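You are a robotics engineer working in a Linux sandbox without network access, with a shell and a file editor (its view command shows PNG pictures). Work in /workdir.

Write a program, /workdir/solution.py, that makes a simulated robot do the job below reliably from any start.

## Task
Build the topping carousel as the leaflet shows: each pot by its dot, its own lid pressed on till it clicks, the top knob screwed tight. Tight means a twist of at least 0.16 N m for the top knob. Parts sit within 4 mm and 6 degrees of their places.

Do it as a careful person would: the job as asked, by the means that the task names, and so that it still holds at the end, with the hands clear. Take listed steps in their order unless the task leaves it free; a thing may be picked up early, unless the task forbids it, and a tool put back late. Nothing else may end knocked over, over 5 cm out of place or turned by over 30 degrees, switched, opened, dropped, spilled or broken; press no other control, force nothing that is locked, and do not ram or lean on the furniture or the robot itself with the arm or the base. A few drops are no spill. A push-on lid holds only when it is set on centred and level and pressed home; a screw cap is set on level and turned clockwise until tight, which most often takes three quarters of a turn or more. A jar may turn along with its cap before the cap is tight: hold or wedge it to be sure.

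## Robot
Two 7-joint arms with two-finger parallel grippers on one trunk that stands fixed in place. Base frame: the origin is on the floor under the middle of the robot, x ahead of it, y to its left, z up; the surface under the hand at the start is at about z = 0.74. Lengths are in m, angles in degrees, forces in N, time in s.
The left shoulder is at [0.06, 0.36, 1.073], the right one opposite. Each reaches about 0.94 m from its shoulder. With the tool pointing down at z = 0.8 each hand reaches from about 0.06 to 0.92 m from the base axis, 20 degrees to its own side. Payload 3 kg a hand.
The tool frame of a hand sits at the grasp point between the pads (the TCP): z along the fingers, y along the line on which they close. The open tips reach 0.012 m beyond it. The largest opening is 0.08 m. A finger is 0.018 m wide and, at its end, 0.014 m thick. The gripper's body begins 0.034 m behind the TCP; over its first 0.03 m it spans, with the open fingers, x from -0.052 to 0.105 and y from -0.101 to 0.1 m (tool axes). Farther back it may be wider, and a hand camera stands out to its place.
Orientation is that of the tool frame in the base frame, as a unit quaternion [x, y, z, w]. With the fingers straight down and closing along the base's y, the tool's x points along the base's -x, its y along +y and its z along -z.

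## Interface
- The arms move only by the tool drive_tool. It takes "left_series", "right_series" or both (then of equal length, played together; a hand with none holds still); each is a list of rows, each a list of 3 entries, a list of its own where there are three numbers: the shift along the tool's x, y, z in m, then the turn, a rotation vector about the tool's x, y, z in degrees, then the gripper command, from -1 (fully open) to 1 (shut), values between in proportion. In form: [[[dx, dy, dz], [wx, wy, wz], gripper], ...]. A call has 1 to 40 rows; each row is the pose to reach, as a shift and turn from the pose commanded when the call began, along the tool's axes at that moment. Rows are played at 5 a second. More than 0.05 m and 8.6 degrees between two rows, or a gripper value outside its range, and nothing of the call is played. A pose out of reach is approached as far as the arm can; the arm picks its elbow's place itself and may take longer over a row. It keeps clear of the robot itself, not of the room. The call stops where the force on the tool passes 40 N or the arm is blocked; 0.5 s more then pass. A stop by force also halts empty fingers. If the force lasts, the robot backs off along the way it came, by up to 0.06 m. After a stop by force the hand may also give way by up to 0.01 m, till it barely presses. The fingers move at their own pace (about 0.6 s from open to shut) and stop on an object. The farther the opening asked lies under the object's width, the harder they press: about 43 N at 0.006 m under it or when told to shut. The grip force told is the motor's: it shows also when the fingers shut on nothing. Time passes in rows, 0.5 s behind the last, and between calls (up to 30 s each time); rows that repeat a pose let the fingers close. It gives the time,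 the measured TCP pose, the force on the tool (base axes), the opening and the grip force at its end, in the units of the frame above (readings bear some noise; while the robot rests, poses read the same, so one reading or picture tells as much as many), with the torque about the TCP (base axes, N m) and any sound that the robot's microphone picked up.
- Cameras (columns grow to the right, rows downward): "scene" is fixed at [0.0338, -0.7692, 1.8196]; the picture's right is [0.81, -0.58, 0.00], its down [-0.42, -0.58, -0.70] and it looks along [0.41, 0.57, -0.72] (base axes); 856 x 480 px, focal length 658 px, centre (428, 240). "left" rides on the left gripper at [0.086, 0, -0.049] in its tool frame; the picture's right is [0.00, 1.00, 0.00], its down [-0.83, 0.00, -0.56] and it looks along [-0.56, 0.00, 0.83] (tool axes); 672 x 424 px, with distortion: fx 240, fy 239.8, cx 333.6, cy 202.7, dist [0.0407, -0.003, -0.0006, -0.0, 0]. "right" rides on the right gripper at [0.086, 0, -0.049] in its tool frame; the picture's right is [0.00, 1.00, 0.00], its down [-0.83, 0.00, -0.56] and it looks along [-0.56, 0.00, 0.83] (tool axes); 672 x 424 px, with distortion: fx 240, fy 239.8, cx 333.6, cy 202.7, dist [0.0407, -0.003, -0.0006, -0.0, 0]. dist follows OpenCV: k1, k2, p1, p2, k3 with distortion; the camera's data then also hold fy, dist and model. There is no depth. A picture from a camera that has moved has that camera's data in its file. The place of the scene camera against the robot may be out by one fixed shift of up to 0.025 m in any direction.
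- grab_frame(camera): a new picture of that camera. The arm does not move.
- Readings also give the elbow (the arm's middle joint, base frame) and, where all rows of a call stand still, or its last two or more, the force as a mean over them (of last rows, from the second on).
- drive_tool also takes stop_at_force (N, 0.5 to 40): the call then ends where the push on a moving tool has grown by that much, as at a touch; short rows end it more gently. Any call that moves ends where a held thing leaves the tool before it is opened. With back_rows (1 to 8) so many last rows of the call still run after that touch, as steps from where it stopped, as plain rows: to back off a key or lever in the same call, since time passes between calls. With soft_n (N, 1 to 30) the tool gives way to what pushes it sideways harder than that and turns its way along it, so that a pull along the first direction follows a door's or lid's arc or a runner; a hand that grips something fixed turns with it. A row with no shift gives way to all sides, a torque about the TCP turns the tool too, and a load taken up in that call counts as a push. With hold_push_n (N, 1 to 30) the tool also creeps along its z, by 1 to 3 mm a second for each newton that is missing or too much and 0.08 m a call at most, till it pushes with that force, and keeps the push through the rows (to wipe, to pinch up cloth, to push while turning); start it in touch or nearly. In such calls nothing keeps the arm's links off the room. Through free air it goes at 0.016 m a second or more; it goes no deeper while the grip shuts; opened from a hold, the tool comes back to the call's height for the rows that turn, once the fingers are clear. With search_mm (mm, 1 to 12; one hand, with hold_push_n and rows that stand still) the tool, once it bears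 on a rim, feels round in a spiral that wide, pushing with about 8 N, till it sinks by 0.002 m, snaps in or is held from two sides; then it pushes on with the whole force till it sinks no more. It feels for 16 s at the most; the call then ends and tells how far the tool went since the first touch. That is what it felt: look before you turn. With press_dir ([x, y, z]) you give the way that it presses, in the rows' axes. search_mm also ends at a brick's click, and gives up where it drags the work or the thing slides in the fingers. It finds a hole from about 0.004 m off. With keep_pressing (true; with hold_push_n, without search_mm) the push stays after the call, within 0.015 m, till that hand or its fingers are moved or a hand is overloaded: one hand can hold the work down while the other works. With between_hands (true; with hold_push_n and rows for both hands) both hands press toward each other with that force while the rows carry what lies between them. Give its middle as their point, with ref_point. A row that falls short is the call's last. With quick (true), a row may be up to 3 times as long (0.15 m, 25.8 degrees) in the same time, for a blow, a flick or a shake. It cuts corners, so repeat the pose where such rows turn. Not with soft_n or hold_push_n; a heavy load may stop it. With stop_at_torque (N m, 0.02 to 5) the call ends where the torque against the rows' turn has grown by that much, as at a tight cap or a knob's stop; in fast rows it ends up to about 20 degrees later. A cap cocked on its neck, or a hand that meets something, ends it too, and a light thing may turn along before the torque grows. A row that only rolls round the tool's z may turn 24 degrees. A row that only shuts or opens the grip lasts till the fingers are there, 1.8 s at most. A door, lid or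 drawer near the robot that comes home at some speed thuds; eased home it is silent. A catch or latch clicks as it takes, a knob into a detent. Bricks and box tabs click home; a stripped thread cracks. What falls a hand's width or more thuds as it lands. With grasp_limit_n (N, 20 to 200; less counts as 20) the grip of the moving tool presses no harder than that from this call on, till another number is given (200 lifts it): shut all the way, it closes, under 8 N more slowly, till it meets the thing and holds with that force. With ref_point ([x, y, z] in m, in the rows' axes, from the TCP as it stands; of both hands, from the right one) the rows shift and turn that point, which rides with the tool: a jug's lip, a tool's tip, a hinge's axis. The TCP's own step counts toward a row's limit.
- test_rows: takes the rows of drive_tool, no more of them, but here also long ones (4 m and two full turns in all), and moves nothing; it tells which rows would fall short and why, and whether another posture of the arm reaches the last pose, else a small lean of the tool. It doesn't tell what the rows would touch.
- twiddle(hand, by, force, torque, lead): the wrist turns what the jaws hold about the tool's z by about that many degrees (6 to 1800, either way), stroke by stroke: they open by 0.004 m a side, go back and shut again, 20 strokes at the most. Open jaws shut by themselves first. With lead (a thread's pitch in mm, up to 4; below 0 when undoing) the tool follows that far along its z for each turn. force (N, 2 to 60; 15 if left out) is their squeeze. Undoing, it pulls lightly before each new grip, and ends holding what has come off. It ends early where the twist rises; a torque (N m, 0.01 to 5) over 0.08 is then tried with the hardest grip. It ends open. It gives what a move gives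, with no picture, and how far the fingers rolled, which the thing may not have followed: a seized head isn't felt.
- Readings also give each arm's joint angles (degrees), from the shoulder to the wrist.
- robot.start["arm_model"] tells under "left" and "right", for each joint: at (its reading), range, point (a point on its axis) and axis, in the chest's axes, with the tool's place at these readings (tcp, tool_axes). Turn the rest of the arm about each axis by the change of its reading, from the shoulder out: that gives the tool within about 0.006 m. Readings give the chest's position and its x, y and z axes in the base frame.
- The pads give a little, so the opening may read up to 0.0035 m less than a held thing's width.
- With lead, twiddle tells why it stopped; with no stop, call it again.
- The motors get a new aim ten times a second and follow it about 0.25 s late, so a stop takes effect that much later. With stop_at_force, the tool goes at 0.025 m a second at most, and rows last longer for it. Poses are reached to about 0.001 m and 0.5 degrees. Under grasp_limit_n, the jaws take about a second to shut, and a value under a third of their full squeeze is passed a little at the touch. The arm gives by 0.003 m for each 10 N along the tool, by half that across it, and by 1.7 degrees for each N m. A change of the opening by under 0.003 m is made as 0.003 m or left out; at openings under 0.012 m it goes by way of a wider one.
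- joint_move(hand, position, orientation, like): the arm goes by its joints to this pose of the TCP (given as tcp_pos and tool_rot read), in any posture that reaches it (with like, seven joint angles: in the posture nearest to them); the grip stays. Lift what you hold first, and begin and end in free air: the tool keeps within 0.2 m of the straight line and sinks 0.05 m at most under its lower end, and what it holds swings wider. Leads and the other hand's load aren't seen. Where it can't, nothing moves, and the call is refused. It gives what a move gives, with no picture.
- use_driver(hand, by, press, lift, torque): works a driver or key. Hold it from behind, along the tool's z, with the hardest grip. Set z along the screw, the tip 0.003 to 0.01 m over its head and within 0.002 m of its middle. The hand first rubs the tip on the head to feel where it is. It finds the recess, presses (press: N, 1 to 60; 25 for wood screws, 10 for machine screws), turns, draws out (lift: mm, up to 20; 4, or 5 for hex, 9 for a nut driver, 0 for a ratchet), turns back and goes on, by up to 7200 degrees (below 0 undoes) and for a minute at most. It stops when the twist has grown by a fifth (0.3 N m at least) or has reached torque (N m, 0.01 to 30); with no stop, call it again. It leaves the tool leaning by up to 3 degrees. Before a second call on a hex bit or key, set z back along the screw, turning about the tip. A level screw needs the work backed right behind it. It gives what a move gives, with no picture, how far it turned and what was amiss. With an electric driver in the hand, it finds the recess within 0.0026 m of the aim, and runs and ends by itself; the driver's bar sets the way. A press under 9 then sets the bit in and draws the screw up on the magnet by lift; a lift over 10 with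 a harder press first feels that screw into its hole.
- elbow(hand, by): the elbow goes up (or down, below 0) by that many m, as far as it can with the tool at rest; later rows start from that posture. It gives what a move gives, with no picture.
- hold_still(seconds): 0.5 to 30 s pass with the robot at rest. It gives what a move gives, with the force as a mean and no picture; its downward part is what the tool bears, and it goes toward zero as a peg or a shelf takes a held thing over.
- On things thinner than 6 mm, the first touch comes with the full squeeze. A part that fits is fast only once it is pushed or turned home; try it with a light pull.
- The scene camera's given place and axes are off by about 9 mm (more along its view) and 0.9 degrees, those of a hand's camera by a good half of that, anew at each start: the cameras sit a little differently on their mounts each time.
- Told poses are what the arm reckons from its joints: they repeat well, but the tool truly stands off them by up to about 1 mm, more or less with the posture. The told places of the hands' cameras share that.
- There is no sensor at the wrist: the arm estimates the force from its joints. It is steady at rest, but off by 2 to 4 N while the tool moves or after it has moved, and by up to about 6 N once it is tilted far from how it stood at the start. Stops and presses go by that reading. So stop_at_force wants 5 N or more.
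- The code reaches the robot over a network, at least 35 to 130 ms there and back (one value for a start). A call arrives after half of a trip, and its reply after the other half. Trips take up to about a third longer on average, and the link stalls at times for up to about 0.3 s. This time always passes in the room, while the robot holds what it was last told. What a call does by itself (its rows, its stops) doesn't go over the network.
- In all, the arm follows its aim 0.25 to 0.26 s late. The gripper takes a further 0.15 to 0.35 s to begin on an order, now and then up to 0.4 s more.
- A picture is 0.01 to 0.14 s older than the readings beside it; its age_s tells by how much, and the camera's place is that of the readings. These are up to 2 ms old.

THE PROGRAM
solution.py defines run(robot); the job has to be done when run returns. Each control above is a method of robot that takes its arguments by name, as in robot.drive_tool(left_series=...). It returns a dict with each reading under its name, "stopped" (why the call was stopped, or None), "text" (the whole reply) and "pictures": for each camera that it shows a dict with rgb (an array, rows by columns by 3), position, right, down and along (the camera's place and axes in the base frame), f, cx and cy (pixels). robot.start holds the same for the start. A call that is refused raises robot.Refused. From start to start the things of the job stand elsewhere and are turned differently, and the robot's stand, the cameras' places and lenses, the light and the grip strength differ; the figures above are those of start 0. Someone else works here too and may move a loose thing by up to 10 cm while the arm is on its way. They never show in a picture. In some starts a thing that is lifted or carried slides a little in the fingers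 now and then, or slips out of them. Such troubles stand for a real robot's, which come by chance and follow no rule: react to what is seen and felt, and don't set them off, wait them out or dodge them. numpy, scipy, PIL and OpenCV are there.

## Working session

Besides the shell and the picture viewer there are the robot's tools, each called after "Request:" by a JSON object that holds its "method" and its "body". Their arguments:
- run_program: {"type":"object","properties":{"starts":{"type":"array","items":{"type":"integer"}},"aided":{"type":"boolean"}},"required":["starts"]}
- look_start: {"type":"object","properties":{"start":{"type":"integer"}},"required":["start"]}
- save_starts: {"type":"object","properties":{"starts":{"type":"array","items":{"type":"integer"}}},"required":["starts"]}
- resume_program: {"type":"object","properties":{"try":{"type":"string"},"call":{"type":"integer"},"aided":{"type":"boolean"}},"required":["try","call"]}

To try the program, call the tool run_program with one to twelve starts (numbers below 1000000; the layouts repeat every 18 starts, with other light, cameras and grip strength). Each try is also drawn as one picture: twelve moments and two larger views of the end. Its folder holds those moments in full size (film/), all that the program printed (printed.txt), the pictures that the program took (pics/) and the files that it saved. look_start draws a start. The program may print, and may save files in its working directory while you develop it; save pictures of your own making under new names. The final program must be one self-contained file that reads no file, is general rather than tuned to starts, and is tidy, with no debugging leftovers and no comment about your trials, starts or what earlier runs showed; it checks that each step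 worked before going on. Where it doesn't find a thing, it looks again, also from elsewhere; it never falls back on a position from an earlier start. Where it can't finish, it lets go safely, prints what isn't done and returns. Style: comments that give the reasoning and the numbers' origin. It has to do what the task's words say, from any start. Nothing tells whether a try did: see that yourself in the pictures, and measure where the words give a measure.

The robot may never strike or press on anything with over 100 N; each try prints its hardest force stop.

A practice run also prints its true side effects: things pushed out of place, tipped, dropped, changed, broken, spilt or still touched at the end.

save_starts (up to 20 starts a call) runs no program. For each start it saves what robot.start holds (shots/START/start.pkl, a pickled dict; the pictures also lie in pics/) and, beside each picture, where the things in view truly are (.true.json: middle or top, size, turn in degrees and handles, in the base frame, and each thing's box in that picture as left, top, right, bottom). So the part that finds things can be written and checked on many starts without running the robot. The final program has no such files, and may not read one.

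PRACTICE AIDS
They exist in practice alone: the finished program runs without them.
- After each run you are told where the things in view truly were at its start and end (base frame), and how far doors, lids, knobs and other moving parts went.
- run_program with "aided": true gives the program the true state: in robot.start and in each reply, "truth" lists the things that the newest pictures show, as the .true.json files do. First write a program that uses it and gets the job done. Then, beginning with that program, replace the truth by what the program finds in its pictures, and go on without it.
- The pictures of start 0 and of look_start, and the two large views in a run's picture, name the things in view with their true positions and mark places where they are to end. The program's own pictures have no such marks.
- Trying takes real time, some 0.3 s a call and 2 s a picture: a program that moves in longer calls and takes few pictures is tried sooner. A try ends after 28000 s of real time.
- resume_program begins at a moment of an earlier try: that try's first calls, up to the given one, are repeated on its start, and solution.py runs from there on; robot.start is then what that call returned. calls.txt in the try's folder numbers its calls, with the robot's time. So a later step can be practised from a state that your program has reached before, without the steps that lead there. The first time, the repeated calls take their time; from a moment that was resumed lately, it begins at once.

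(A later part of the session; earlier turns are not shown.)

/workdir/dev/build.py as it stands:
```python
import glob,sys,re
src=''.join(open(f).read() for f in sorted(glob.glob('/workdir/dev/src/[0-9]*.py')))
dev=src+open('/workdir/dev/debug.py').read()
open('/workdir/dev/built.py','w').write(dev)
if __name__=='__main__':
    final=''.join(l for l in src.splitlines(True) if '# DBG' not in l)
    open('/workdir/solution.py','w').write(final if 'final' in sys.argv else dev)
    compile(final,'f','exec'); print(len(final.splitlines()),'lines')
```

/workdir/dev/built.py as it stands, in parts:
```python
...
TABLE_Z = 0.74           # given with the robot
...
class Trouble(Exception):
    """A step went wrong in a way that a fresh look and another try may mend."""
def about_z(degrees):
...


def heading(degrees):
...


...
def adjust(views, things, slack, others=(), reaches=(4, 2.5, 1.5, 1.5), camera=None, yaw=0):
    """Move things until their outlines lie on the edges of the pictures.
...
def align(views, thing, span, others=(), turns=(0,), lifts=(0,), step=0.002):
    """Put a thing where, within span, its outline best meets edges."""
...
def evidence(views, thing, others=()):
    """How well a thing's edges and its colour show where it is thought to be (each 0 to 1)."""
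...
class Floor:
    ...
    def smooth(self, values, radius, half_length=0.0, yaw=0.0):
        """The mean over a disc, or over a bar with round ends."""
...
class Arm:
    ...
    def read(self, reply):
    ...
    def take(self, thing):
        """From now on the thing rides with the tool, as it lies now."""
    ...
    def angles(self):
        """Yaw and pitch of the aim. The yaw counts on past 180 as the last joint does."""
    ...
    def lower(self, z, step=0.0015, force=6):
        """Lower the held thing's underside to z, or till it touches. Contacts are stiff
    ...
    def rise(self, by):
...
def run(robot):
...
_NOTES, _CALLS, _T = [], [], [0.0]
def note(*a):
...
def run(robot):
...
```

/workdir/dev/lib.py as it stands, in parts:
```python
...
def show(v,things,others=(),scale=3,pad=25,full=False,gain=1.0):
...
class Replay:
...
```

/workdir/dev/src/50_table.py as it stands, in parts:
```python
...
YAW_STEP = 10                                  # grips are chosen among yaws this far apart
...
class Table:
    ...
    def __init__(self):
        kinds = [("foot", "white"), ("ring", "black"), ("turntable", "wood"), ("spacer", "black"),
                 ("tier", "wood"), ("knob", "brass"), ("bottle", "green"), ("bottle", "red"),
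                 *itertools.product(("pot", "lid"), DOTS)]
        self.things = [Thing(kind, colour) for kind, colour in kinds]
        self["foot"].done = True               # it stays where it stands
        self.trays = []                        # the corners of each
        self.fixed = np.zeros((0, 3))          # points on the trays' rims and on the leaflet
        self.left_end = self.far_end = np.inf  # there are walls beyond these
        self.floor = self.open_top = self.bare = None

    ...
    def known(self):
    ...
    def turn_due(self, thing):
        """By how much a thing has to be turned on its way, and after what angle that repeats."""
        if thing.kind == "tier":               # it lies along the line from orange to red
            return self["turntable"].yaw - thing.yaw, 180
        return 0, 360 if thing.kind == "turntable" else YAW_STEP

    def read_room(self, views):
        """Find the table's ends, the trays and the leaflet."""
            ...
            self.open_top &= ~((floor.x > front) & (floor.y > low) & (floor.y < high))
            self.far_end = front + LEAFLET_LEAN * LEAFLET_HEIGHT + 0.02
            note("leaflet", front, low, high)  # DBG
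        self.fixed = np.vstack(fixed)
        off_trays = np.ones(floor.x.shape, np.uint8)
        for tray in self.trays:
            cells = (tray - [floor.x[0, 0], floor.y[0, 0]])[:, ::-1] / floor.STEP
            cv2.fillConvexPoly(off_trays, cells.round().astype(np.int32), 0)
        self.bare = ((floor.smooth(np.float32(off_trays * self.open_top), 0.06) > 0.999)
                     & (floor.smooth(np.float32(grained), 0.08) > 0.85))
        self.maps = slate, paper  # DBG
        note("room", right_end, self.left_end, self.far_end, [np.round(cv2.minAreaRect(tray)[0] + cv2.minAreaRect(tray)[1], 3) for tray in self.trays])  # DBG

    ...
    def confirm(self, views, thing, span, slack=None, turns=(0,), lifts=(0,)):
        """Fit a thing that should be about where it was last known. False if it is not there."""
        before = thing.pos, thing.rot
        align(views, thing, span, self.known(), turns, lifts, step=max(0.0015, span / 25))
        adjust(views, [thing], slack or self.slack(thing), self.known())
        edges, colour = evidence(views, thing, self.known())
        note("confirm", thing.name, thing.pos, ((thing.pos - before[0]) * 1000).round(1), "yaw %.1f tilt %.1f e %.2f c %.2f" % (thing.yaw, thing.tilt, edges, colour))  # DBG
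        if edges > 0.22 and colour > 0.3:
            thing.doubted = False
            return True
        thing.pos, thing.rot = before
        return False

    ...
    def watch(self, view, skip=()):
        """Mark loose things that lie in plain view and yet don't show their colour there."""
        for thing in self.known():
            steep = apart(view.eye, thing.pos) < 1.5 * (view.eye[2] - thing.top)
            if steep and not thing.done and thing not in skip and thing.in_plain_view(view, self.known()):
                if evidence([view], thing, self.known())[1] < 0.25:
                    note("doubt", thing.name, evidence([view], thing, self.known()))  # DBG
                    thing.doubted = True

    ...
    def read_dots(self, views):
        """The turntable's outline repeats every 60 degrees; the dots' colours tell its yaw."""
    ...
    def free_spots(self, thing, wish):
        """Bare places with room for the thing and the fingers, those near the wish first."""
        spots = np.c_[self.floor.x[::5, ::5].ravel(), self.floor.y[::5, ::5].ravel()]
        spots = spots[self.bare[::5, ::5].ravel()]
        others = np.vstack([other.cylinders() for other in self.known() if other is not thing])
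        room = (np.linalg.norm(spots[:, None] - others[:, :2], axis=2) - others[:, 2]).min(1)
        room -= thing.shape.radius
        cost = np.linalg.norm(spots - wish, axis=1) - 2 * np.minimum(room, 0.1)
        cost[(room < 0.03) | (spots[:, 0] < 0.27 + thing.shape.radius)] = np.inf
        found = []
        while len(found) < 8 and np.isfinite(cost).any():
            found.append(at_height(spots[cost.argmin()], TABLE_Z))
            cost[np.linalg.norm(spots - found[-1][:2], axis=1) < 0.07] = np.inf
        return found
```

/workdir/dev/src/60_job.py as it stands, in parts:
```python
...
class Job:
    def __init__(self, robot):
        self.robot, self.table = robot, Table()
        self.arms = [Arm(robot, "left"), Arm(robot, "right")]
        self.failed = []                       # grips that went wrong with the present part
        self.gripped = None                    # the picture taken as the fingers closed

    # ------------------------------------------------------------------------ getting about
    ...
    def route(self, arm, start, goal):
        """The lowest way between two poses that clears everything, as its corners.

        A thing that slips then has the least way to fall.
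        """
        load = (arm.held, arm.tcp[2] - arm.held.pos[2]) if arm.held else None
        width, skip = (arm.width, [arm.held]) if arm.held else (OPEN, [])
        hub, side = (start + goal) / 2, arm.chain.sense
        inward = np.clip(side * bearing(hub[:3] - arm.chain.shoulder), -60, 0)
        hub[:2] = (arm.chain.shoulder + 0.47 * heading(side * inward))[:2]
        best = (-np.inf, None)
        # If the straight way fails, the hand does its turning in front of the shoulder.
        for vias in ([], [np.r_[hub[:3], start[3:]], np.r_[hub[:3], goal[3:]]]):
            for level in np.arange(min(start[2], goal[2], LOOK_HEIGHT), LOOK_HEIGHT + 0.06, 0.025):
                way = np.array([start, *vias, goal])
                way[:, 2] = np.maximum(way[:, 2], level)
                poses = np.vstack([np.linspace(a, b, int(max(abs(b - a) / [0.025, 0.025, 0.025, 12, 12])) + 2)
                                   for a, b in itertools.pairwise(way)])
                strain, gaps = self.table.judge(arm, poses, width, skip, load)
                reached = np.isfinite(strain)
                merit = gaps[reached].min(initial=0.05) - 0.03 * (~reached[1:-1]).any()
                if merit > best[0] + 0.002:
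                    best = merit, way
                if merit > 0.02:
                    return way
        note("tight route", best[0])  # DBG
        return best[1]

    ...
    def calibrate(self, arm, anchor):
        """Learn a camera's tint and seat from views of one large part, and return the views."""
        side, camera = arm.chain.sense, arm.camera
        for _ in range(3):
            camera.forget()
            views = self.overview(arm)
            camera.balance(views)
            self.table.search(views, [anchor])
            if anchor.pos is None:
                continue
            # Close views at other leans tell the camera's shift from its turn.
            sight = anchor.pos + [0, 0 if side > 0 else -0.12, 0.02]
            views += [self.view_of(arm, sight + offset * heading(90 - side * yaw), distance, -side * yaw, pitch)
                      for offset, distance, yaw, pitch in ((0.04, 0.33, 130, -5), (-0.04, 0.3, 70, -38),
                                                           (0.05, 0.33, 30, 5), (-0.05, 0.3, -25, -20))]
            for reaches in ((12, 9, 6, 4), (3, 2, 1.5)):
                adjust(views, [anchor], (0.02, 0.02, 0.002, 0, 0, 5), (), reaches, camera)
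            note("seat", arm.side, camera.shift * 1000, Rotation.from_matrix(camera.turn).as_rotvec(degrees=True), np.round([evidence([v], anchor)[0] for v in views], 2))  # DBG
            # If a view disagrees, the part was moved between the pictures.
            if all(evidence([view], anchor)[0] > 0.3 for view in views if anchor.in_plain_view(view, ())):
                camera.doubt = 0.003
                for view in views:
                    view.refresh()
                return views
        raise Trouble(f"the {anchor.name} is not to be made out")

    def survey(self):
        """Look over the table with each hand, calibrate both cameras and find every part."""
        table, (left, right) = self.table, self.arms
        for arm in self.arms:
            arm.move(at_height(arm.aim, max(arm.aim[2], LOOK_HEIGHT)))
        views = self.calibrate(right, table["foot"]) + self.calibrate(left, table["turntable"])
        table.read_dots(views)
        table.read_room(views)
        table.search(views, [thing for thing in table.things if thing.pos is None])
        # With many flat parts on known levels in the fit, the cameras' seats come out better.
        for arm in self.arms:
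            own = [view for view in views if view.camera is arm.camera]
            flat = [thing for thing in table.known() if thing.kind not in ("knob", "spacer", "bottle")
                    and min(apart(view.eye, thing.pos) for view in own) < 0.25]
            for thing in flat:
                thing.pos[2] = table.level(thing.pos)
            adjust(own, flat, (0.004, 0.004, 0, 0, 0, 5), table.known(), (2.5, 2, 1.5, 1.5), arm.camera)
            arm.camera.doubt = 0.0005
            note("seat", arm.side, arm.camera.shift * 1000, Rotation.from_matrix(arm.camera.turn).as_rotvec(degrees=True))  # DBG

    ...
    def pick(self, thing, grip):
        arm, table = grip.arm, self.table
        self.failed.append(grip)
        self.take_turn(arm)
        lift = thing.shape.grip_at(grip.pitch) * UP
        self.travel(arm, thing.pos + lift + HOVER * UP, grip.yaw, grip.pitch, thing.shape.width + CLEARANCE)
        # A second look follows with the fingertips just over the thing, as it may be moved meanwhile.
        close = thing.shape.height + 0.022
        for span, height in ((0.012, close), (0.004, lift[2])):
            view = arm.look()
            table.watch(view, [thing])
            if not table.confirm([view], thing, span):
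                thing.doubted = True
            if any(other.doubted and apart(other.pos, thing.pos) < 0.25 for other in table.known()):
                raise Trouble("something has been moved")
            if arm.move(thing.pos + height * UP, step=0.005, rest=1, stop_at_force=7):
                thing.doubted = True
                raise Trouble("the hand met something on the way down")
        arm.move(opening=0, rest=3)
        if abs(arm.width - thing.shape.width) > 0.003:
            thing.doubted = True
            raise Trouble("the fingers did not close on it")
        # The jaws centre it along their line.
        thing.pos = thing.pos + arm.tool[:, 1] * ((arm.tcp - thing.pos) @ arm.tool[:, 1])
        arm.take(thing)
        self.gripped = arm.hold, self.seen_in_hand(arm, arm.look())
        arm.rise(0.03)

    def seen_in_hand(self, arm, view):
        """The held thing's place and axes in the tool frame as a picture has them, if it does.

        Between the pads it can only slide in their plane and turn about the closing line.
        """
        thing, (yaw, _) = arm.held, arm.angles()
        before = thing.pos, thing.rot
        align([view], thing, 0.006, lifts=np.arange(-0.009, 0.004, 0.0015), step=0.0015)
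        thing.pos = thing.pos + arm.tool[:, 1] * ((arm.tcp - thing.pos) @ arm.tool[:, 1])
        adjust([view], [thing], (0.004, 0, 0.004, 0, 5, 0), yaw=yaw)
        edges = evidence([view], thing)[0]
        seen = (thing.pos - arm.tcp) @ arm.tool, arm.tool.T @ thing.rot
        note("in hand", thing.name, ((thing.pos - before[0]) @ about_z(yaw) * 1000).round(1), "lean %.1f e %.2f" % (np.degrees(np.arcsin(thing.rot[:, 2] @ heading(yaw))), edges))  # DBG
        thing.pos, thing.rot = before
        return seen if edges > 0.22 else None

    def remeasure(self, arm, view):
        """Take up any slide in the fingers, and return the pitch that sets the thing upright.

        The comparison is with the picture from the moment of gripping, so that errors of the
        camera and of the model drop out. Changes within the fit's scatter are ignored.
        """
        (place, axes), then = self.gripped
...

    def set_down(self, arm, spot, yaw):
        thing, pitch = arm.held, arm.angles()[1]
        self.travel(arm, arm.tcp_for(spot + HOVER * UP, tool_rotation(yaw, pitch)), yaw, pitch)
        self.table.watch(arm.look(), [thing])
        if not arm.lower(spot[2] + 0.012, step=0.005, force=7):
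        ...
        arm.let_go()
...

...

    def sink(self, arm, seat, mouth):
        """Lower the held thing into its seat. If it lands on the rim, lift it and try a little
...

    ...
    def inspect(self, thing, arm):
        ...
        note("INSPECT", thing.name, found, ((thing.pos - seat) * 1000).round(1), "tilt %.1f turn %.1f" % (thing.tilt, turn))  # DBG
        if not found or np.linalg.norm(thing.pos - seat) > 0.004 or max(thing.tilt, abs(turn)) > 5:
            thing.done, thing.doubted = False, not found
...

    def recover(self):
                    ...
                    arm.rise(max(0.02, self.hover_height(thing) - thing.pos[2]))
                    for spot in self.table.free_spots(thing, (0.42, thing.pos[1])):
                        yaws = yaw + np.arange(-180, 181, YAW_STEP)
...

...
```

View /workdir/runs/014_start4/film.png

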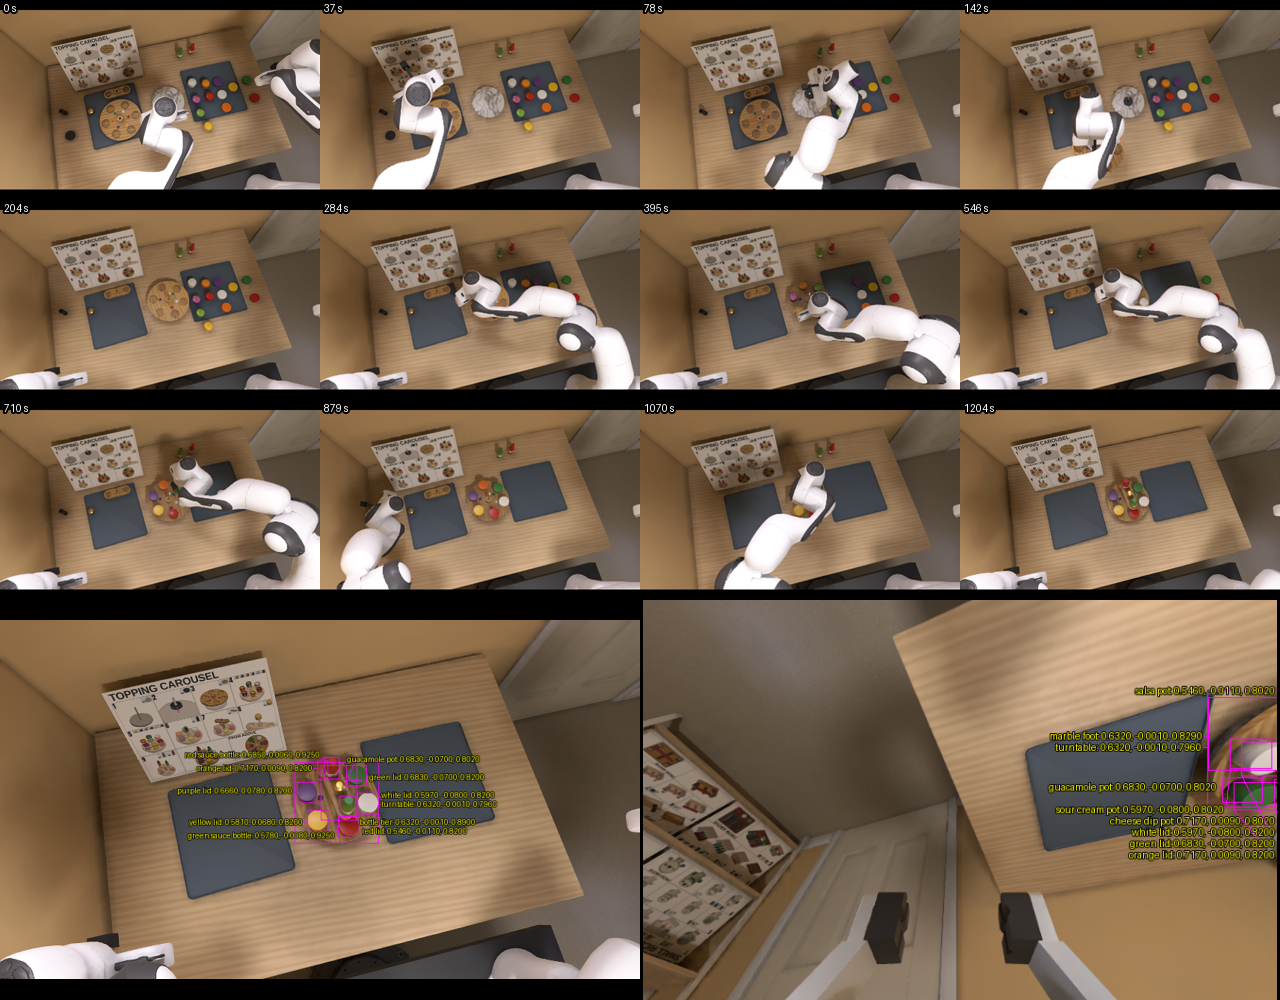

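```bash
cd /workdir && cat > dev/v.sh <<'E'
#!/bin/bash
# v.sh run from to
awk -v a=$2 -v b=$3 '$1>=a && $1<=b' /workdir/runs/$1/notes.txt | grep -v " trial " | sed 's/stop_at_f/f/; s/    mv / /; s/goal //; s/stopped in row \([0-9]*\) ([a-z]* hand): /<\1> /; s/  */ /g; s/\[ /[/g; s/ \]/]/g' | cut -c1-${4:-190}
E
chmod +x dev/v.sh; grep -n "TROUBLE" runs/014_start0/notes.txt | cut -c1-80; grep -B2 "out of reach" runs/014_start0/notes.txt | cut -c1-420 | head; echo; grep -E "=====|TROUBLE|INSPECT|slid|twiddle|doubt|tight route|seat" runs/014_start4/notes.txt | sed 's/  */ /g' | cut -c1-150
```

```text
217: 74  129.0 TROUBLE turntable it slipped out of the fingers
251: 98  181.2 TROUBLE turntable it sticks on the spindle
285:129  235.7 TROUBLE turntable it sticks on the spindle
299:141  256.9 TROUBLE turntable a pose was out of reach
322:161  287.0 TROUBLE turntable it sticks on the spindle
336:173  306.6 TROUBLE turntable a pose was out of reach
140  254.2 ===== turntable
140  254.2 grips turntable [(0.02, 'right', -40.0, -50.0, -50.0), (0.26, 'right', -40.0, -70.0, -70.0)]
141  256.9     mv r goal [0.3991 0.3493 0.8498] -50/-40 err [ 0.7  0.1 88.4] F [ 0.7  0.6 -1.6] w 0.0499 j [ 68  73  24  27 -61  95 -72]  right hand out of reach, approached as far as the arm can: row 8 (row 8: the arm is stretched; short by 0.003 m and 7.0 degrees)
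141  256.9 TROUBLE turntable a pose was out of reach
142  258.5     mv r goal [0.3998 0.3494 0.9382] 151/-39 err [ 0.1 -0.3 -0.1] F [ 0.3  0.2 -0.7] w 0.066 j [ 67  72  24  29 -61  94 -71]  
143  259.3     mv r goal [0.3998 0.3494 0.96  ] 151/-39 err [-0.4 -0.3 -7.5] F [ 0.6  0.  -0.7] w 0.066 j [ 68  73  23  25 -60  96 -73]  right hand out of reach, approached as far as the arm can: row 1 (row 1: the arm would meet the other arm; short by 0.007 m and 0.0 degrees)
--
172  304.8 ===== turntable
172  304.8 grips turntable [(0.87, 'right', -40.0, -70.0, -70.0), (1.18, 'right', -40.0, -40.0, -40.0)]
173  306.6     mv r goal [0.4006 0.3498 0.8515] -70/-40 err [ -1.9  -0.9 100. ] F [ 0.4 -0.7  0.1] w 0.0498 j [ 69  73  22  24 -60  96 -73]  right hand out of reach, approached as far as the arm can: row 4 (row 4: the arm is stretched; short by 0.004 m and 9.0 degrees)

 17 24.7 seat right [ 1.2427 -5.798 8.6465] [ 0.4646 0.4244 -0.2302] [0.69 0.7 0.69 0.72 0.71 0.61 0.72]
 32 48.1 seat left [2.0743 2.9595 0.9872] [-0.3125 0.0637 -0.2375] [0.82 0.81 0.78 0.8 0.86 0.83 0.85]
 32 48.1 seat left [2.1176 2.8445 1.0348] [-0.338 0.0535 -0.2196]
 32 48.1 seat right [ 1.3902 -4.0805 4.6128] [ 0.6476 0.3886 -0.5201]
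 32 48.1 ===== ring
 43 71.8 slid ring [ 1.323 -0.0096 -0.4228] [ 0.0128 0.7863 -0.0016]
 51 92.7 INSPECT ring True [ 0.3 -0.6 -1.9] tilt 0.1 turn 0.0
 51 92.7 ===== turntable
 70 136.9 TROUBLE turntable it sticks on the spindle
 81 155.7 ===== turntable
 93 176.1 slid turntable [ 1.3592 -0.0046 -1.9533] [-0.0057 0.4602 0.0048]
101 198.2 INSPECT turntable True [-0.1 0.1 0.8] tilt 0.1 turn 0.0
101 198.2 ===== yellow pot
114 220.9 slid yellow pot [ 1.2549 -0.0022 -0.0811] [-0.0001 1.0832 -0.0058]
119 231.0 INSPECT yellow pot True [ 0.7 -1.3 -0.4] tilt 0.1 turn 0.0
119 231.0 ===== purple pot
123 238.1 doubt white pot (np.float64(0.34595615181612754), np.float64(0.043813696929386685))
123 238.1 TROUBLE purple pot something has been moved
125 241.6 ===== purple pot
142 275.2 slid purple pot [-3.2693 0.0006 1.4939] [-0.0002 0.2299 0.0003]
147 285.3 INSPECT purple pot True [-1. 1. -1.3] tilt 2.0 turn 0.0
147 285.3 ===== orange pot
165 318.2 INSPECT orange pot True [-1. -0.2 0.2] tilt 0.4 turn 0.0
165 318.2 ===== green pot
183 346.5 INSPECT green pot True [-0.2 0.4 0.8] tilt 1.6 turn 0.0
183 346.5 ===== white pot
199 370.9 INSPECT white pot True [-1. -0.1 0.4] tilt 0.8 turn 0.0
199 370.9 ===== red pot
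210 386.0 slid red pot [ 1.9096 0.0035 -0.8333] [-0.0006 0.6918 -0.001 ]
215 396.1 INSPECT red pot True [ 1.1 -0.1 1.3] tilt 0.8 turn 0.0
215 396.1 ===== yellow lid
229 418.3 slid yellow lid [-1.2286 -0.0048 0.3487] [-0.0011 -0.7579 0.0016]
235 433.3 INSPECT yellow lid True [-0.6 0.5 -0.2] tilt 0.2 turn 0.0
235 433.3 ===== purple lid
250 458.9 slid purple lid [-6.0759 -0.0009 2.7518] [-0.0003 -0.6288 -0.0009]
277 504.5 TROUBLE purple lid it did not go into its seat
288 522.6 ===== purple lid
306 552.8 INSPECT purple lid True [0.7 0.2 0. ] tilt 2.4 turn 0.0
306 552.8 ===== orange lid
326 591.7 INSPECT orange lid True [-0.2 0.5 -0.1] tilt 1.0 turn 0.0
326 591.7 ===== green lid
338 612.3 slid green lid [-5.3801 0.0043 2.0506] [-0.0022 -0.9181 0.0001]
365 655.9 TROUBLE green lid it did not go into its seat
377 676.4 ===== green lid
389 694.0 slid green lid [ 1.3901 0.0022 -1.956 ] [-0.0002 1.8803 0.0001]
407 726.2 INSPECT green lid True [ 0.5 1. -1.4] tilt 0.7 turn 0.0
407 726.2 ===== white lid
423 754.6 INSPECT white lid True [ 0.4 0.2 -0.6] tilt 0.4 turn 0.0
423 754.6 ===== red lid
433 770.8 slid red lid [-2.1853 -0.0047 0.8001] [ 0.0002 -0.0248 -0.0005]
460 812.5 TROUBLE red lid it did not go into its seat
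470 829.1 ===== red lid
481 849.0 slid red lid [-1.6487 0.0066 0.5505] [-0.0018 0.3871 0.0008]
487 864.5 INSPECT red lid True [ 0.9 0.3 -2. ] tilt 0.5 turn 0.0
487 864.5 ===== spacer
499 884.6 slid spacer [-1.049 0.0009 0.8911] [0.0007 0.223 0.0006]
506 904.6 INSPECT spacer True [-1.3 -2.3 -2.8] tilt 2.2 turn 0.0
506 904.6 ===== tier
525 936.3 INSPECT tier True [ 0.3 0.2 -0.5] tilt 0.3 turn -0.4
525 936.3 ===== knob
540 1016.0 twiddle [0.6321 0.0003 0.9309] 720 None None
541 1069.6 twiddle [ 0.6321 -0.0002 0.9292] 720 None None
542 1122.9 twiddle [ 0.6321 -0.0004 0.9272] 720 None None
543 1136.7 twiddle [ 0.632 -0.0002 0.9272] 2 the twist at the wrist rose to the torque asked for None
545 1138.1 INSPECT knob True [-0.5 0.1 1.3] tilt 1.2 turn 0.0
545 1138.1 ===== green bottle
558 1161.7 slid green bottle [-1.3718 0.0014 1.0009] [ 0. -0.9303 -0.008 ]
563 1171.7 INSPECT green bottle True [-2.9 -0.8 0.2] tilt 1.4 turn 0.0
563 1171.7 ===== red bottle
573 1187.7 slid red bottle [-1.0275 -0.0036 1.2792] [0.0025 0.3078 0.0003]
578 1197.8 INSPECT red bottle True [-0.4 0.8 0.8] tilt 2.2 turn 0.0
```

```bash
cd /workdir && dev/v.sh 014_start4 236 262; echo ...; dev/v.sh 014_start4 278 306 | grep -v "mv\| r \[" ; dev/v.sh 014_start4 299 306 | grep " r \["; grep "confirm turntable" runs/014_start4/notes.txt | awk '{for(i=1;i<=NF;i++) if($i=="yaw") printf "%s:%s ", $1,$(i+1)}'
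```

```text
236 434.9 r [0.577 0.0674 0.91] -30/-0 err [0.3 -0.3 -0.4] F [-1.2 -0.1 -1.1] w 0.0697 j [29 32 12 98 -8 51 74] 
237 438.7 r [0.6852 -0.3268 0.91] 160/0 err [-49.3 183.2 -0.3] F [-2.1 0.9 -0.1] w 0.0697 j [-3 25 25 112 -15 46 -41] 
238 442.1 r [0.6852 -0.3268 0.91] 160/0 err [0.8 0. 0.3] F [-2. 1.3 0.7] w 0.0697 j [-32 30 38 109 -24 49 -142] 
239 443.3 r [0.6852 -0.3268 0.835] 160/0 err [0.2 0. -0.7] F [-2.4 -0.3 0.4] w 0.0697 j [-28 38 33 109 -30 42 -138] 
240 443.3 confirm purple lid [0.6827 -0.3264 0.7424] [-2.5 0.5 -1.6] yaw -0.0 tilt 0.0 e 0.48 c 0.53
241 446.6 r [0.6827 -0.3264 0.7794] 160/-0 err [0.6 0.7 0.3] F [-2.1 -1.2 0.2] w 0.0697 j [-25 44 29 108 -34 37 -135] f=7 
242 446.6 confirm purple lid [0.6816 -0.3248 0.743] [-1.1 1.6 0.6] yaw -0.0 tilt 0.0 e 0.39 c 0.59
243 448.6 r [0.6816 -0.3248 0.759] 160/-0 err [0.1 0.3 0.3] F [0. -0.9 0.8] w 0.0697 j [-24 46 27 107 -35 35 -134] f=7 
244 450.3 r [0.6816 -0.3247 0.7591] 160/-0 err [0.1 0.2 0.1] F [-0.2 -0.8 0.7] w 0.0546 j [-24 46 27 107 -35 35 -134] 
245 450.3 in hand purple lid [-7.2 -0. 4.] lean 0.5 e 0.27
246 451.7 r [0.6816 -0.3247 0.7891] 160/-0 err [0.5 -0.4 0.3] F [0.2 -0.4 -2.1] w 0.0546 j [-26 43 30 108 -33 38 -136] 
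247 453.8 r [0.6817 -0.3247 0.9641] 160/-0 err [0.3 -0.1 0.7] F [-0.8 0.4 -0.8] w 0.0546 j [-34 25 40 108 -20 54 -144] 
248 457.5 r [0.6656 0.0801 0.9641] 200/0 err [0.1 0.4 -0.2] F [-0.1 0.4 -0.1] w 0.0546 j [9 51 42 69 -34 72 -149] 
249 458.9 r [0.6656 0.0801 0.904] 200/0 err [0.4 -0.3 0.7] F [-0.3 0.9 -0.5] w 0.0546 j [10 54 40 72 -35 66 -148] 
250 458.9 in hand purple lid [-1.1 -0. 1.3] lean -0.3 e 0.48
250 458.9 slid purple lid [-6.0759 -0.0009 2.7518] [-0.0003 -0.6288 -0.0009]
250 458.9 confirm turntable [0.6317 -0.0021 0.776] [0.3 -1.4 0.] yaw 6.2 tilt 0.0 e 0.50 c 0.73
250 458.9 dots [4. 0. 0.5 0. 0. 0.]
250 458.9 confirm purple pot [0.6675 0.0776 0.7809] [1.6 -1. 0.4] yaw 144.8 tilt 0.0 e 0.65 c 0.86
251 462.1 r [0.673 0.0796 0.851] 200/-1 err [0.4 0.2 0.2] F [0.1 0.4 0.1] w 0.0546 j [10 60 40 70 -39 62 -147] f=7 
252 465.3 r [0.6731 0.0796 0.8282] 200/-1 err [0.2 0.9 10.8] F [0. 0.8 2.3] w 0.0546 j [10 61 39 70 -39 61 -147] f=6 <13> touch
253 466.3 r [0.6731 0.0796 0.844] 200/-1 err [0.1 0.2 -1.] F [-1.4 0.2 0.6] w 0.0546 j [10 61 39 70 -39 62 -147] 
254 467.5 r [0.6713 0.079 0.8469] 200/-1 err [0.6 0.5 -0.6] F [0.1 -0.1 0.6] w 0.0546 j [10 60 40 71 -39 62 -147] 
255 469.9 r [0.6714 0.0791 0.8282] 200/-1 err [0.7 0.8 10.6] F [-0.4 0.1 1.7] w 0.0546 j [10 61 39 70 -39 61 -147] f=6 <9> touch
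256 470.9 r [0.6714 0.0791 0.8438] 200/-1 err [0.1 0.1 -1.1] F [-0.5 0.2 -1.5] w 0.0546 j [10 60 39 71 -39 61 -147] 
257 472.1 r [0.6747 0.0802 0.8469] 200/-1 err [-0.3 -0.2 -0.2] F [-2.3 -0.1 -2.2] w 0.0546 j [10 61 39 70 -39 62 -147] 
258 474.6 r [0.6747 0.0802 0.8282] 200/-1 err [1. 0.7 10.7] F [-1.6 0.2 -0.1] w 0.0546 j [11 62 39 69 -39 62 -147] f=6 <10> touch
259 475.6 r [0.6747 0.0802 0.8439] 200/-1 err [-0.1 0.1 -1.1] F [-0.3 -0.3 -2.5] w 0.0546 j [11 61 39 70 -39 62 -147] 
260 476.8 r [0.6737 0.0779 0.8469] 200/-1 err [0.5 -0. -1.1] F [-0.7 0.5 -1.6] w 0.0546 j [10 60 39 70 -39 62 -147] 
261 479.2 r [0.6737 0.0779 0.8282] 200/-1 err [0.7 0.5 10.4] F [0.6 0.1 1.6] w 0.0546 j [10 61 39 70 -39 61 -147] f=6 <9> touch
262 480.2 r [0.6737 0.0779 0.8436] 200/-1 err [0.7 0.3 -0.9] F [0.5 -0.2 -0.1] w 0.0546 j [10 61 39 70 -39 61 -147] 
...
286 518.9 confirm purple lid [0.4089 0.0922 0.7396] [8. 2.2 -0.4] yaw 40.0 tilt 0.0 e 0.70 c 0.86
288 522.6 ===== purple lid
288 522.6 grips purple lid [(1.1, 'right', 0.0, 210.0, 190.0), (1.28, 'right', 0.0, 100.0, 190.0)]
290 524.7 confirm purple lid [0.4087 0.0923 0.7396] [-0.2 0.1 -0.1] yaw 40.0 tilt 0.0 e 0.71 c 0.85
292 527.9 confirm purple lid [0.4083 0.0921 0.7402] [-0.4 -0.2 0.6] yaw 40.0 tilt 0.0 e 0.69 c 0.87
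295 531.6 in hand purple lid [-0.4 0. 0.7] lean 0.2 e 0.56
300 538.3 in hand purple lid [0.7 0. 0.8] lean 0.0 e 0.43
300 538.3 confirm turntable [0.6313 -0.002 0.776] [-0.4 0.1 0.] yaw 6.2 tilt 0.0 e 0.59 c 0.79
300 538.3 dots [5. 0. 0. 0. 0. 0.]
300 538.3 confirm purple pot [0.666 0.077 0.7809] [-1. -0.7 -0.] yaw 144.9 tilt 0.0 e 0.61 c 0.91
306 552.8 confirm turntable [0.6303 -0.0028 0.776] [-1. -0.9 0.] yaw 5.3 tilt 0.0 e 0.51 c 0.73
306 552.8 dots [4.2 0. 0. 0. 0. 0.]
306 552.8 confirm purple lid [0.667 0.0758 0.8132] [0.7 0.2 0.] yaw 19.1 tilt 2.4 e 0.61 c 0.51
306 552.8 INSPECT purple lid True [0.7 0.2 0.] tilt 2.4 turn 0.0
306 552.8 ===== orange lid
306 552.8 grips orange lid [(2.8, 'right', -15.0, -10.0, -50.0), (2.84, 'right', -15.0, 10.0, -50.0)]
299 538.3 r [0.6669 0.0775 0.9039] 190/0 err [0.4 0.1 -0.3] F [-0.6 -0.1 1.5] w 0.0546 j [10 54 39 72 -34 66 -139] 
301 541.7 r [0.6654 0.0769 0.8475] 190/-0 err [0.5 0.2 -0.6] F [-0.6 -1.2 -1.3] w 0.0546 j [11 58 37 72 -36 61 -138] f=7 
302 545.7 r [0.6655 0.0769 0.8248] 190/-0 err [0.8 0.6 4.9] F [-1.8 -0.9 1.6] w 0.0546 j [12 60 36 72 -36 60 -138] f=6 <16> touch
303 550.0 r [0.6655 0.0769 0.8128] 190/-0 err [1.2 0.5 14.2] F [-1.3 -1. 2.6] w 0.0546 j [12 60 36 72 -36 59 -138] f=22 heard: snap|<17> touch
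304 551.4 r [0.6655 0.0769 0.827] 190/-0 err [0.2 0.6 -1.6] F [-2.4 -1.7 0.3] w 0.0697 j [12 60 36 72 -36 59 -138] 
305 552.8 r [0.6655 0.077 0.9018] 190/-0 err [0.3 0.1 -1.8] F [-0.4 0.9 -0.6] w 0.0697 j [10 54 38 72 -34 65 -139] 
54:93.1 56:93.1 79:13.3 84:13.2 86:13.5 101:11.8 101:11.8 114:11.8 119:11.6 142:11.3 147:8.9 160:9.3 165:8.7 178:8.6 183:8.7 194:8.8 199:8.7 210:8.5 215:8.1 229:8.5 235:6.3 250:6.2 300:6.2 306:5.3 320:5.2 326:5.1 338:5.2 389:5.6 407:7.0 417:7.4 423:6.9 433:6.4 481:5.4 487:6.7 499:6.6 506:6.7 518:6.7 525:6.6 536:6.7 545:6.5 558:6.6 563:6.9 573:6.7 578:6.3 
```

```bash
cd /workdir/dev && cat >> lib.py <<'E'

def spy(d, calls, what=None):
    """Replay a run and draw the fits made at these call numbers."""
    R=Replay(d); built._NOTES.clear(); built._CALLS.clear(); shots=[]
    orig=built.evidence
    def ev(views,thing,others=()):
        r=orig(views,thing,others)
        if R.i in calls and sys._getframe(1).f_code.co_name in ('confirm','seen_in_hand') and (what is None or what in thing.name):
            im=show(views[0],[thing],others,scale=2 if thing.kind not in('turntable','foot') else 1,pad=18)
            cv2.putText(im,f'{R.i} {thing.name} {r[0]:.2f}',(2,12),0,0.45,(255,255,255),1); shots.append(im)
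        if R.i>max(calls): raise End
        return r
    built.evidence=ev
    try: built.run(R)
    except End as e: print('end',e)
    finally: built.evidence=orig
    return shots
E
grep -n "def tile" -A14 geo.py; python3 - <<'E'
import sys; sys.path.insert(0,'/workdir/dev')
from lib import *
s,c=pickle.load(open('../runs/014_start4/calls.pkl','rb'))
g=[i+1 for i,x in enumerate(c) if x[0]=='grab_frame']
want=[i for i in g if 244<=i<=251 or 333<=i<=339 or 428<=i<=434 or 136<=i<=142]
print(want)
sh=spy('../runs/014_start4',want)
sh=[x for x in sh]
H=max(x.shape[0] for x in sh)
rows=[];row=[];w=0
for x in sh:
    if w+x.shape[1]>1500: rows.append(row); row=[]; w=0
    row.append(x); w+=x.shape[1]
rows.append(row)
out=[]
for r in rows:
    h=max(x.shape[0] for x in r); im=np.zeros((h,1500,3),np.uint8); o=0
    for x in r: im[:x.shape[0],o:o+x.shape[1]]=x; o+=x.shape[1]
    out.append(im)
cv2.imwrite('m.png',np.vstack(out))
E
```

```text
72:def tile(ims,cols,size):
73-    out=[]
74-    for im in ims:
75-        k=min(size[0]/im.shape[1],size[1]/im.shape[0]); im=cv2.resize(im,None,fx=k,fy=k,interpolation=cv2.INTER_AREA)[:size[1],:size[0]]
76-        o=np.zeros((size[1],size[0],3),np.uint8); o[:im.shape[0],:im.shape[1]]=im; out.append(o)
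77-    while len(out)%cols: out.append(out[0]*0)
78-    return np.vstack([np.hstack(out[i:i+cols]) for i in range(0,len(out),cols)])
[137, 142, 245, 250, 335, 338, 430, 433]
turntable: it sticks on the spindle
purple pot: something has been moved
purple lid: it did not go into its seat
green lid: it did not go into its seat
red lid: it did not go into its seat
end 
```

View /workdir/dev/m.png

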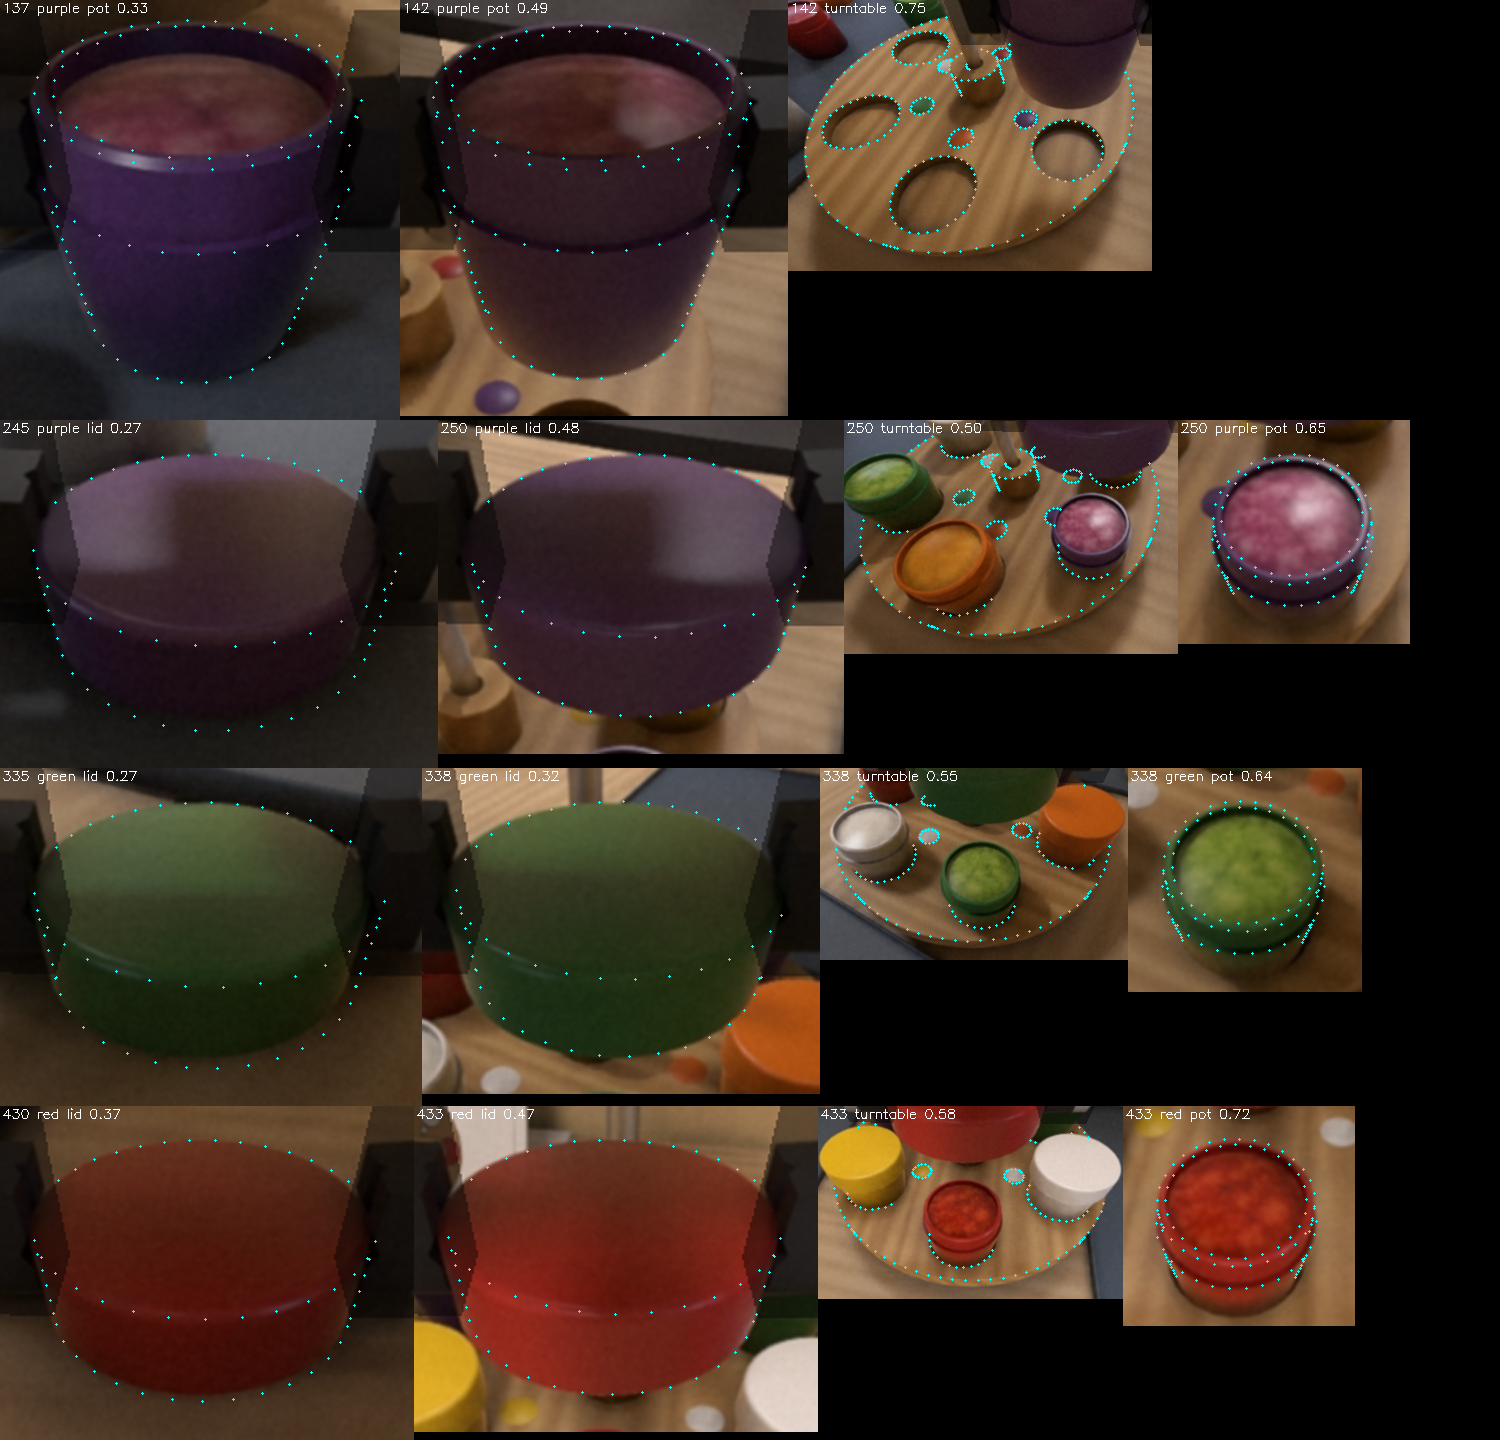

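```bash
cd /workdir && grep -E "seat (l|r)" runs/014_start0/notes.txt | cut -c1-170; cd dev && python3 - <<'E'
p='src/60_job.py'; s=open(p).read()
a=s.index("        self.gripped = arm.hold, self.seen_in_hand"); b=s.index("    def set_down(")
s=s[:a]+'''        arm.rise(0.03)

    def remeasure(self, arm, view):
        """See how the held thing lies in the fingers, and return the pitch that sets it upright.

        It can only slide in the pads' plane and turn about the closing line. What it seems to be
        off along that line is the camera's error, which the seat in the same picture shares.
        """
        thing, (yaw, pitch) = arm.held, arm.angles()
        before = thing.pos, thing.rot
        align([view], thing, 0.0045, lifts=np.arange(-0.009, 0.004, 0.0015), step=0.0015)
        adjust([view], [thing], (0.004, 0.002, 0.004, 0, 5, 0), yaw=yaw)
        edges = evidence([view], thing)[0]
        lean = np.degrees(np.arcsin(thing.rot[:, 2] @ heading(yaw)))
        note("in hand", thing.name, ((thing.pos - before[0]) @ about_z(yaw) * 1000).round(1), "lean %.1f e %.2f" % (lean, edges))  # DBG
        if edges < 0.22 or abs(lean) > 12:
            thing.pos, thing.rot = before
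            raise Trouble("it does not lie in the fingers as it should")
        if abs(lean) < 2:                      # within the fit's scatter
            thing.rot, lean = about_z(thing.yaw), 0
        arm.take(thing)
        return pitch + lean

'''+s[b:]
s=s.replace('''        self.gripped = None                    # the picture taken as the fingers closed
''','')
s=s.replace("- 0.03 * (~reached[1:-1]).any()","- 0.045 * (~reached[1:-1]).any()")
a=s.index("        for _ in range(3):\n            if thing.pos[2] > depth + 0.008"); b=s.index("    def sink(")
s=s[:a]+'''        for _ in range(4):                     # the bore has 0.3 mm of play and rubs on the way
            if thing.pos[2] > depth + 0.008:
                arm.lower(depth + 0.005, step=0.004, force=14)
        if thing.pos[2] > depth + 0.015:
            raise Trouble("it sticks on the spindle")
        if thing.pos[2] > depth + 0.001:
            arm.lower(depth - 0.002 * (thing.kind in ("spacer", "tier")))

'''+s[b:]
s=s.replace('''        if not found or np.linalg.norm(thing.pos - seat) > 0.004 or''','''        if not found or np.linalg.norm(thing.pos - seat) > 0.005 or''')
s=s.replace('''        table.read_dots(views)
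        table.read_room(views)
''','''        table.read_dots(views)
        table.first_yaw = table["turntable"].yaw
        table.read_room(views)
''')
open(p,'w').write(s)

p='src/50_table.py'; s=open(p).read()
s=s.replace('''        return 0, 360 if thing.kind == "turntable" else YAW_STEP
''','''        if thing.kind == "turntable":          # it lay as the leaflet draws it
            return self.first_yaw - thing.yaw, 360
        return 0, YAW_STEP
''')
s=s.replace("self.floor = self.open_top = self.bare = None","self.floor = self.open_top = self.bare = self.first_yaw = None")
s=s.replace('''        self.bare = ((floor.smooth(np.float32(off_trays * self.open_top), 0.06) > 0.999)
                     & (floor.smooth(np.float32(grained), 0.08) > 0.85))
''','''        top = off_trays * self.open_top * (floor.x < self.far_end - 0.05)
        self.bare = floor.STEP * cv2.distanceTransform(np.uint8(top), cv2.DIST_L2, 5)
''')
s=s.replace('''        spots = spots[self.bare[::5, ::5].ravel()]
''','''        spots = spots[self.bare[::5, ::5].ravel() > min(thing.shape.radius + 0.04, 0.125)]
''')
s=s.replace('''        cost[(room < 0.03) | (spots[:, 0] < 0.27 + thing.shape.radius)] = np.inf
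''','''        cost[room < 0.03] = np.inf
''')
s=s.replace('''        if edges > 0.22 and colour > 0.3:
            thing.doubted = False''','''        if edges > (0.22 if colour > 0.3 else 0.4):     # colours fade in the hand's shadow
            thing.doubted = False''')
s=s.replace('''                if evidence([view], thing, self.known())[1] < 0.25:''','''                if max(evidence([view], thing, self.known())) < 0.22:''')
s=s.replace("and yet don't show their colour there","and yet show neither edges nor colour there")
open(p,'w').write(s)
E
python3 build.py; python3 - <<'E'
import sys; sys.path.insert(0,'/workdir/dev')
from lib import *
for d in ('013_start4','013_start6','013_start7','013_start8'):
    R=Replay('/workdir/runs/'+d); job=Job(R); job.survey(); T=job.table
    print(np.array(T.free_spots(T['turntable'],(0.42,0.4)))[:3,:2].tolist() if T.free_spots(T['turntable'],(0.42,0.4)) else None, T.bare.max())
E
```

```text
 17   22.9 seat right [0.1835 3.3479 4.706 ] [ 0.3465 -0.223  -0.8096] [0.52 0.67 0.72 0.7  0.65 0.61 0.66]
 32   46.8 seat left [-2.0738 -0.3197 -8.3138] [-0.5756  0.1502 -0.4219] [0.84 0.84 0.82 0.79 0.86 0.8  0.86]
 32   46.8 seat left [-2.0051 -0.2815 -8.4615] [-0.5858  0.134  -0.4228]
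 32   46.8 seat right [1.6652 2.8374 3.3237] [ 0.3525 -0.3989 -0.7336]
1487 lines
[[0.38000000000000017, 0.05000000000000071]] 0.15180159
[[0.38000000000000017, 0.41000000000000103], [0.38000000000000017, 0.4900000000000011], [0.38000000000000017, 0.33000000000000096]] 0.18
None 0.16000001
[[0.38000000000000017, 0.45000000000000107], [0.38000000000000017, 0.370000000000001], [0.38000000000000017, 0.5300000000000011]] 0.17825116
```

```bash
cd /workdir && grep -E " find |found" runs/014_start0/notes.txt | cut -c1-100 | sed -n '17,26p'; grep -E "^ *(32|46) .*trial (knob|spacer|ring|. *bottle)" runs/014_start0/notes.txt | cut -c1-100 | head -20; cd dev && python3 - <<'E'
p='src/60_job.py'; s=open(p).read()
s=s.replace('''        arm.take(thing)
        arm.rise(0.03)
''','''        self.came_from = [thing.pos] if thing.pos[2] < TABLE_Z + 0.01 else []
        arm.take(thing)
        arm.rise(0.03)
''')
s=s.replace("for spot in self.table.free_spots(thing, (0.42, thing.pos[1])):","for spot in self.came_from + self.table.free_spots(thing, (0.42, thing.pos[1])):")
s=s.replace('''with the present part
''','''with the present part
        self.came_from = []                    # where the held part stood, if on table or tray
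''')
open(p,'w').write(s)
E
python3 build.py
```

```text
 32   46.8 found knob [0.6617 0.6618 0.7392] 1.591e-17 0.5534
 32   46.8 found green bottle [ 0.9343 -0.1634  0.7405] -3.05e-17 0.4913
 32   46.8 found red bottle [0.8322 0.0385 0.7404] -4.95e-16 0.4747
 32   46.8 find ring
 46   76.4 found ring [0.7639 0.5472 0.7436] -4.565e-17 0.3898
 76  132.3 find turntable
 80  139.6 found turntable [0.6052 0.4076 0.7438] 91.24 0.8316
 32   46.8   trial ring [0.775 0.565 0.744] e 0.17 c 0.91
 32   46.8   trial ring [0.778 0.496 0.744] e 0.08 c 0.81
 32   46.8   trial ring [0.761 0.559 0.744] e 0.15 c 0.95
 32   46.8   trial ring [ 0.549 -0.049  0.744] e 0.08 c 0.61
 32   46.8   trial ring [0.777 0.533 0.744] e 0.08 c 0.93
 32   46.8   trial ring [0.406 0.638 0.74 ] e 0.21 c 0.41
 32   46.8   trial spacer [0.405 0.63  0.74 ] e 0.83 c 0.87
 32   46.8   trial spacer [ 0.552 -0.036  0.744] e 0.07 c 0.70
 32   46.8   trial spacer [0.751 0.547 0.744] e 0.08 c 0.91
 32   46.8   trial spacer [0.783 0.541 0.744] e 0.02 c 0.79
 32   46.8   trial spacer [ 0.639 -0.056  0.744] e 0.06 c 0.65
 32   46.8   trial spacer [ 0.556 -0.077  0.744] e 0.10 c 0.69
 32   46.8   trial knob [0.661 0.661 0.74 ] e 0.57 c 0.94
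 32   46.8   trial knob [ 0.525 -0.138  0.744] e 0.14 c 0.99
 32   46.8   trial knob [ 0.615 -0.309  0.744] e 0.28 c 0.98
 32   46.8   trial knob [0.771 0.333 0.744] e 0.34 c 0.83
 32   46.8   trial knob [ 0.692 -0.154  0.744] e 0.24 c 0.84
 32   46.8   trial knob [ 0.594 -0.299  0.744] e 0.27 c 0.98
 46   76.4   trial ring [0.775 0.566 0.744] e 0.20 c 0.90
 46   76.4   trial ring [0.762 0.547 0.744] e 0.40 c 0.95
1489 lines
```

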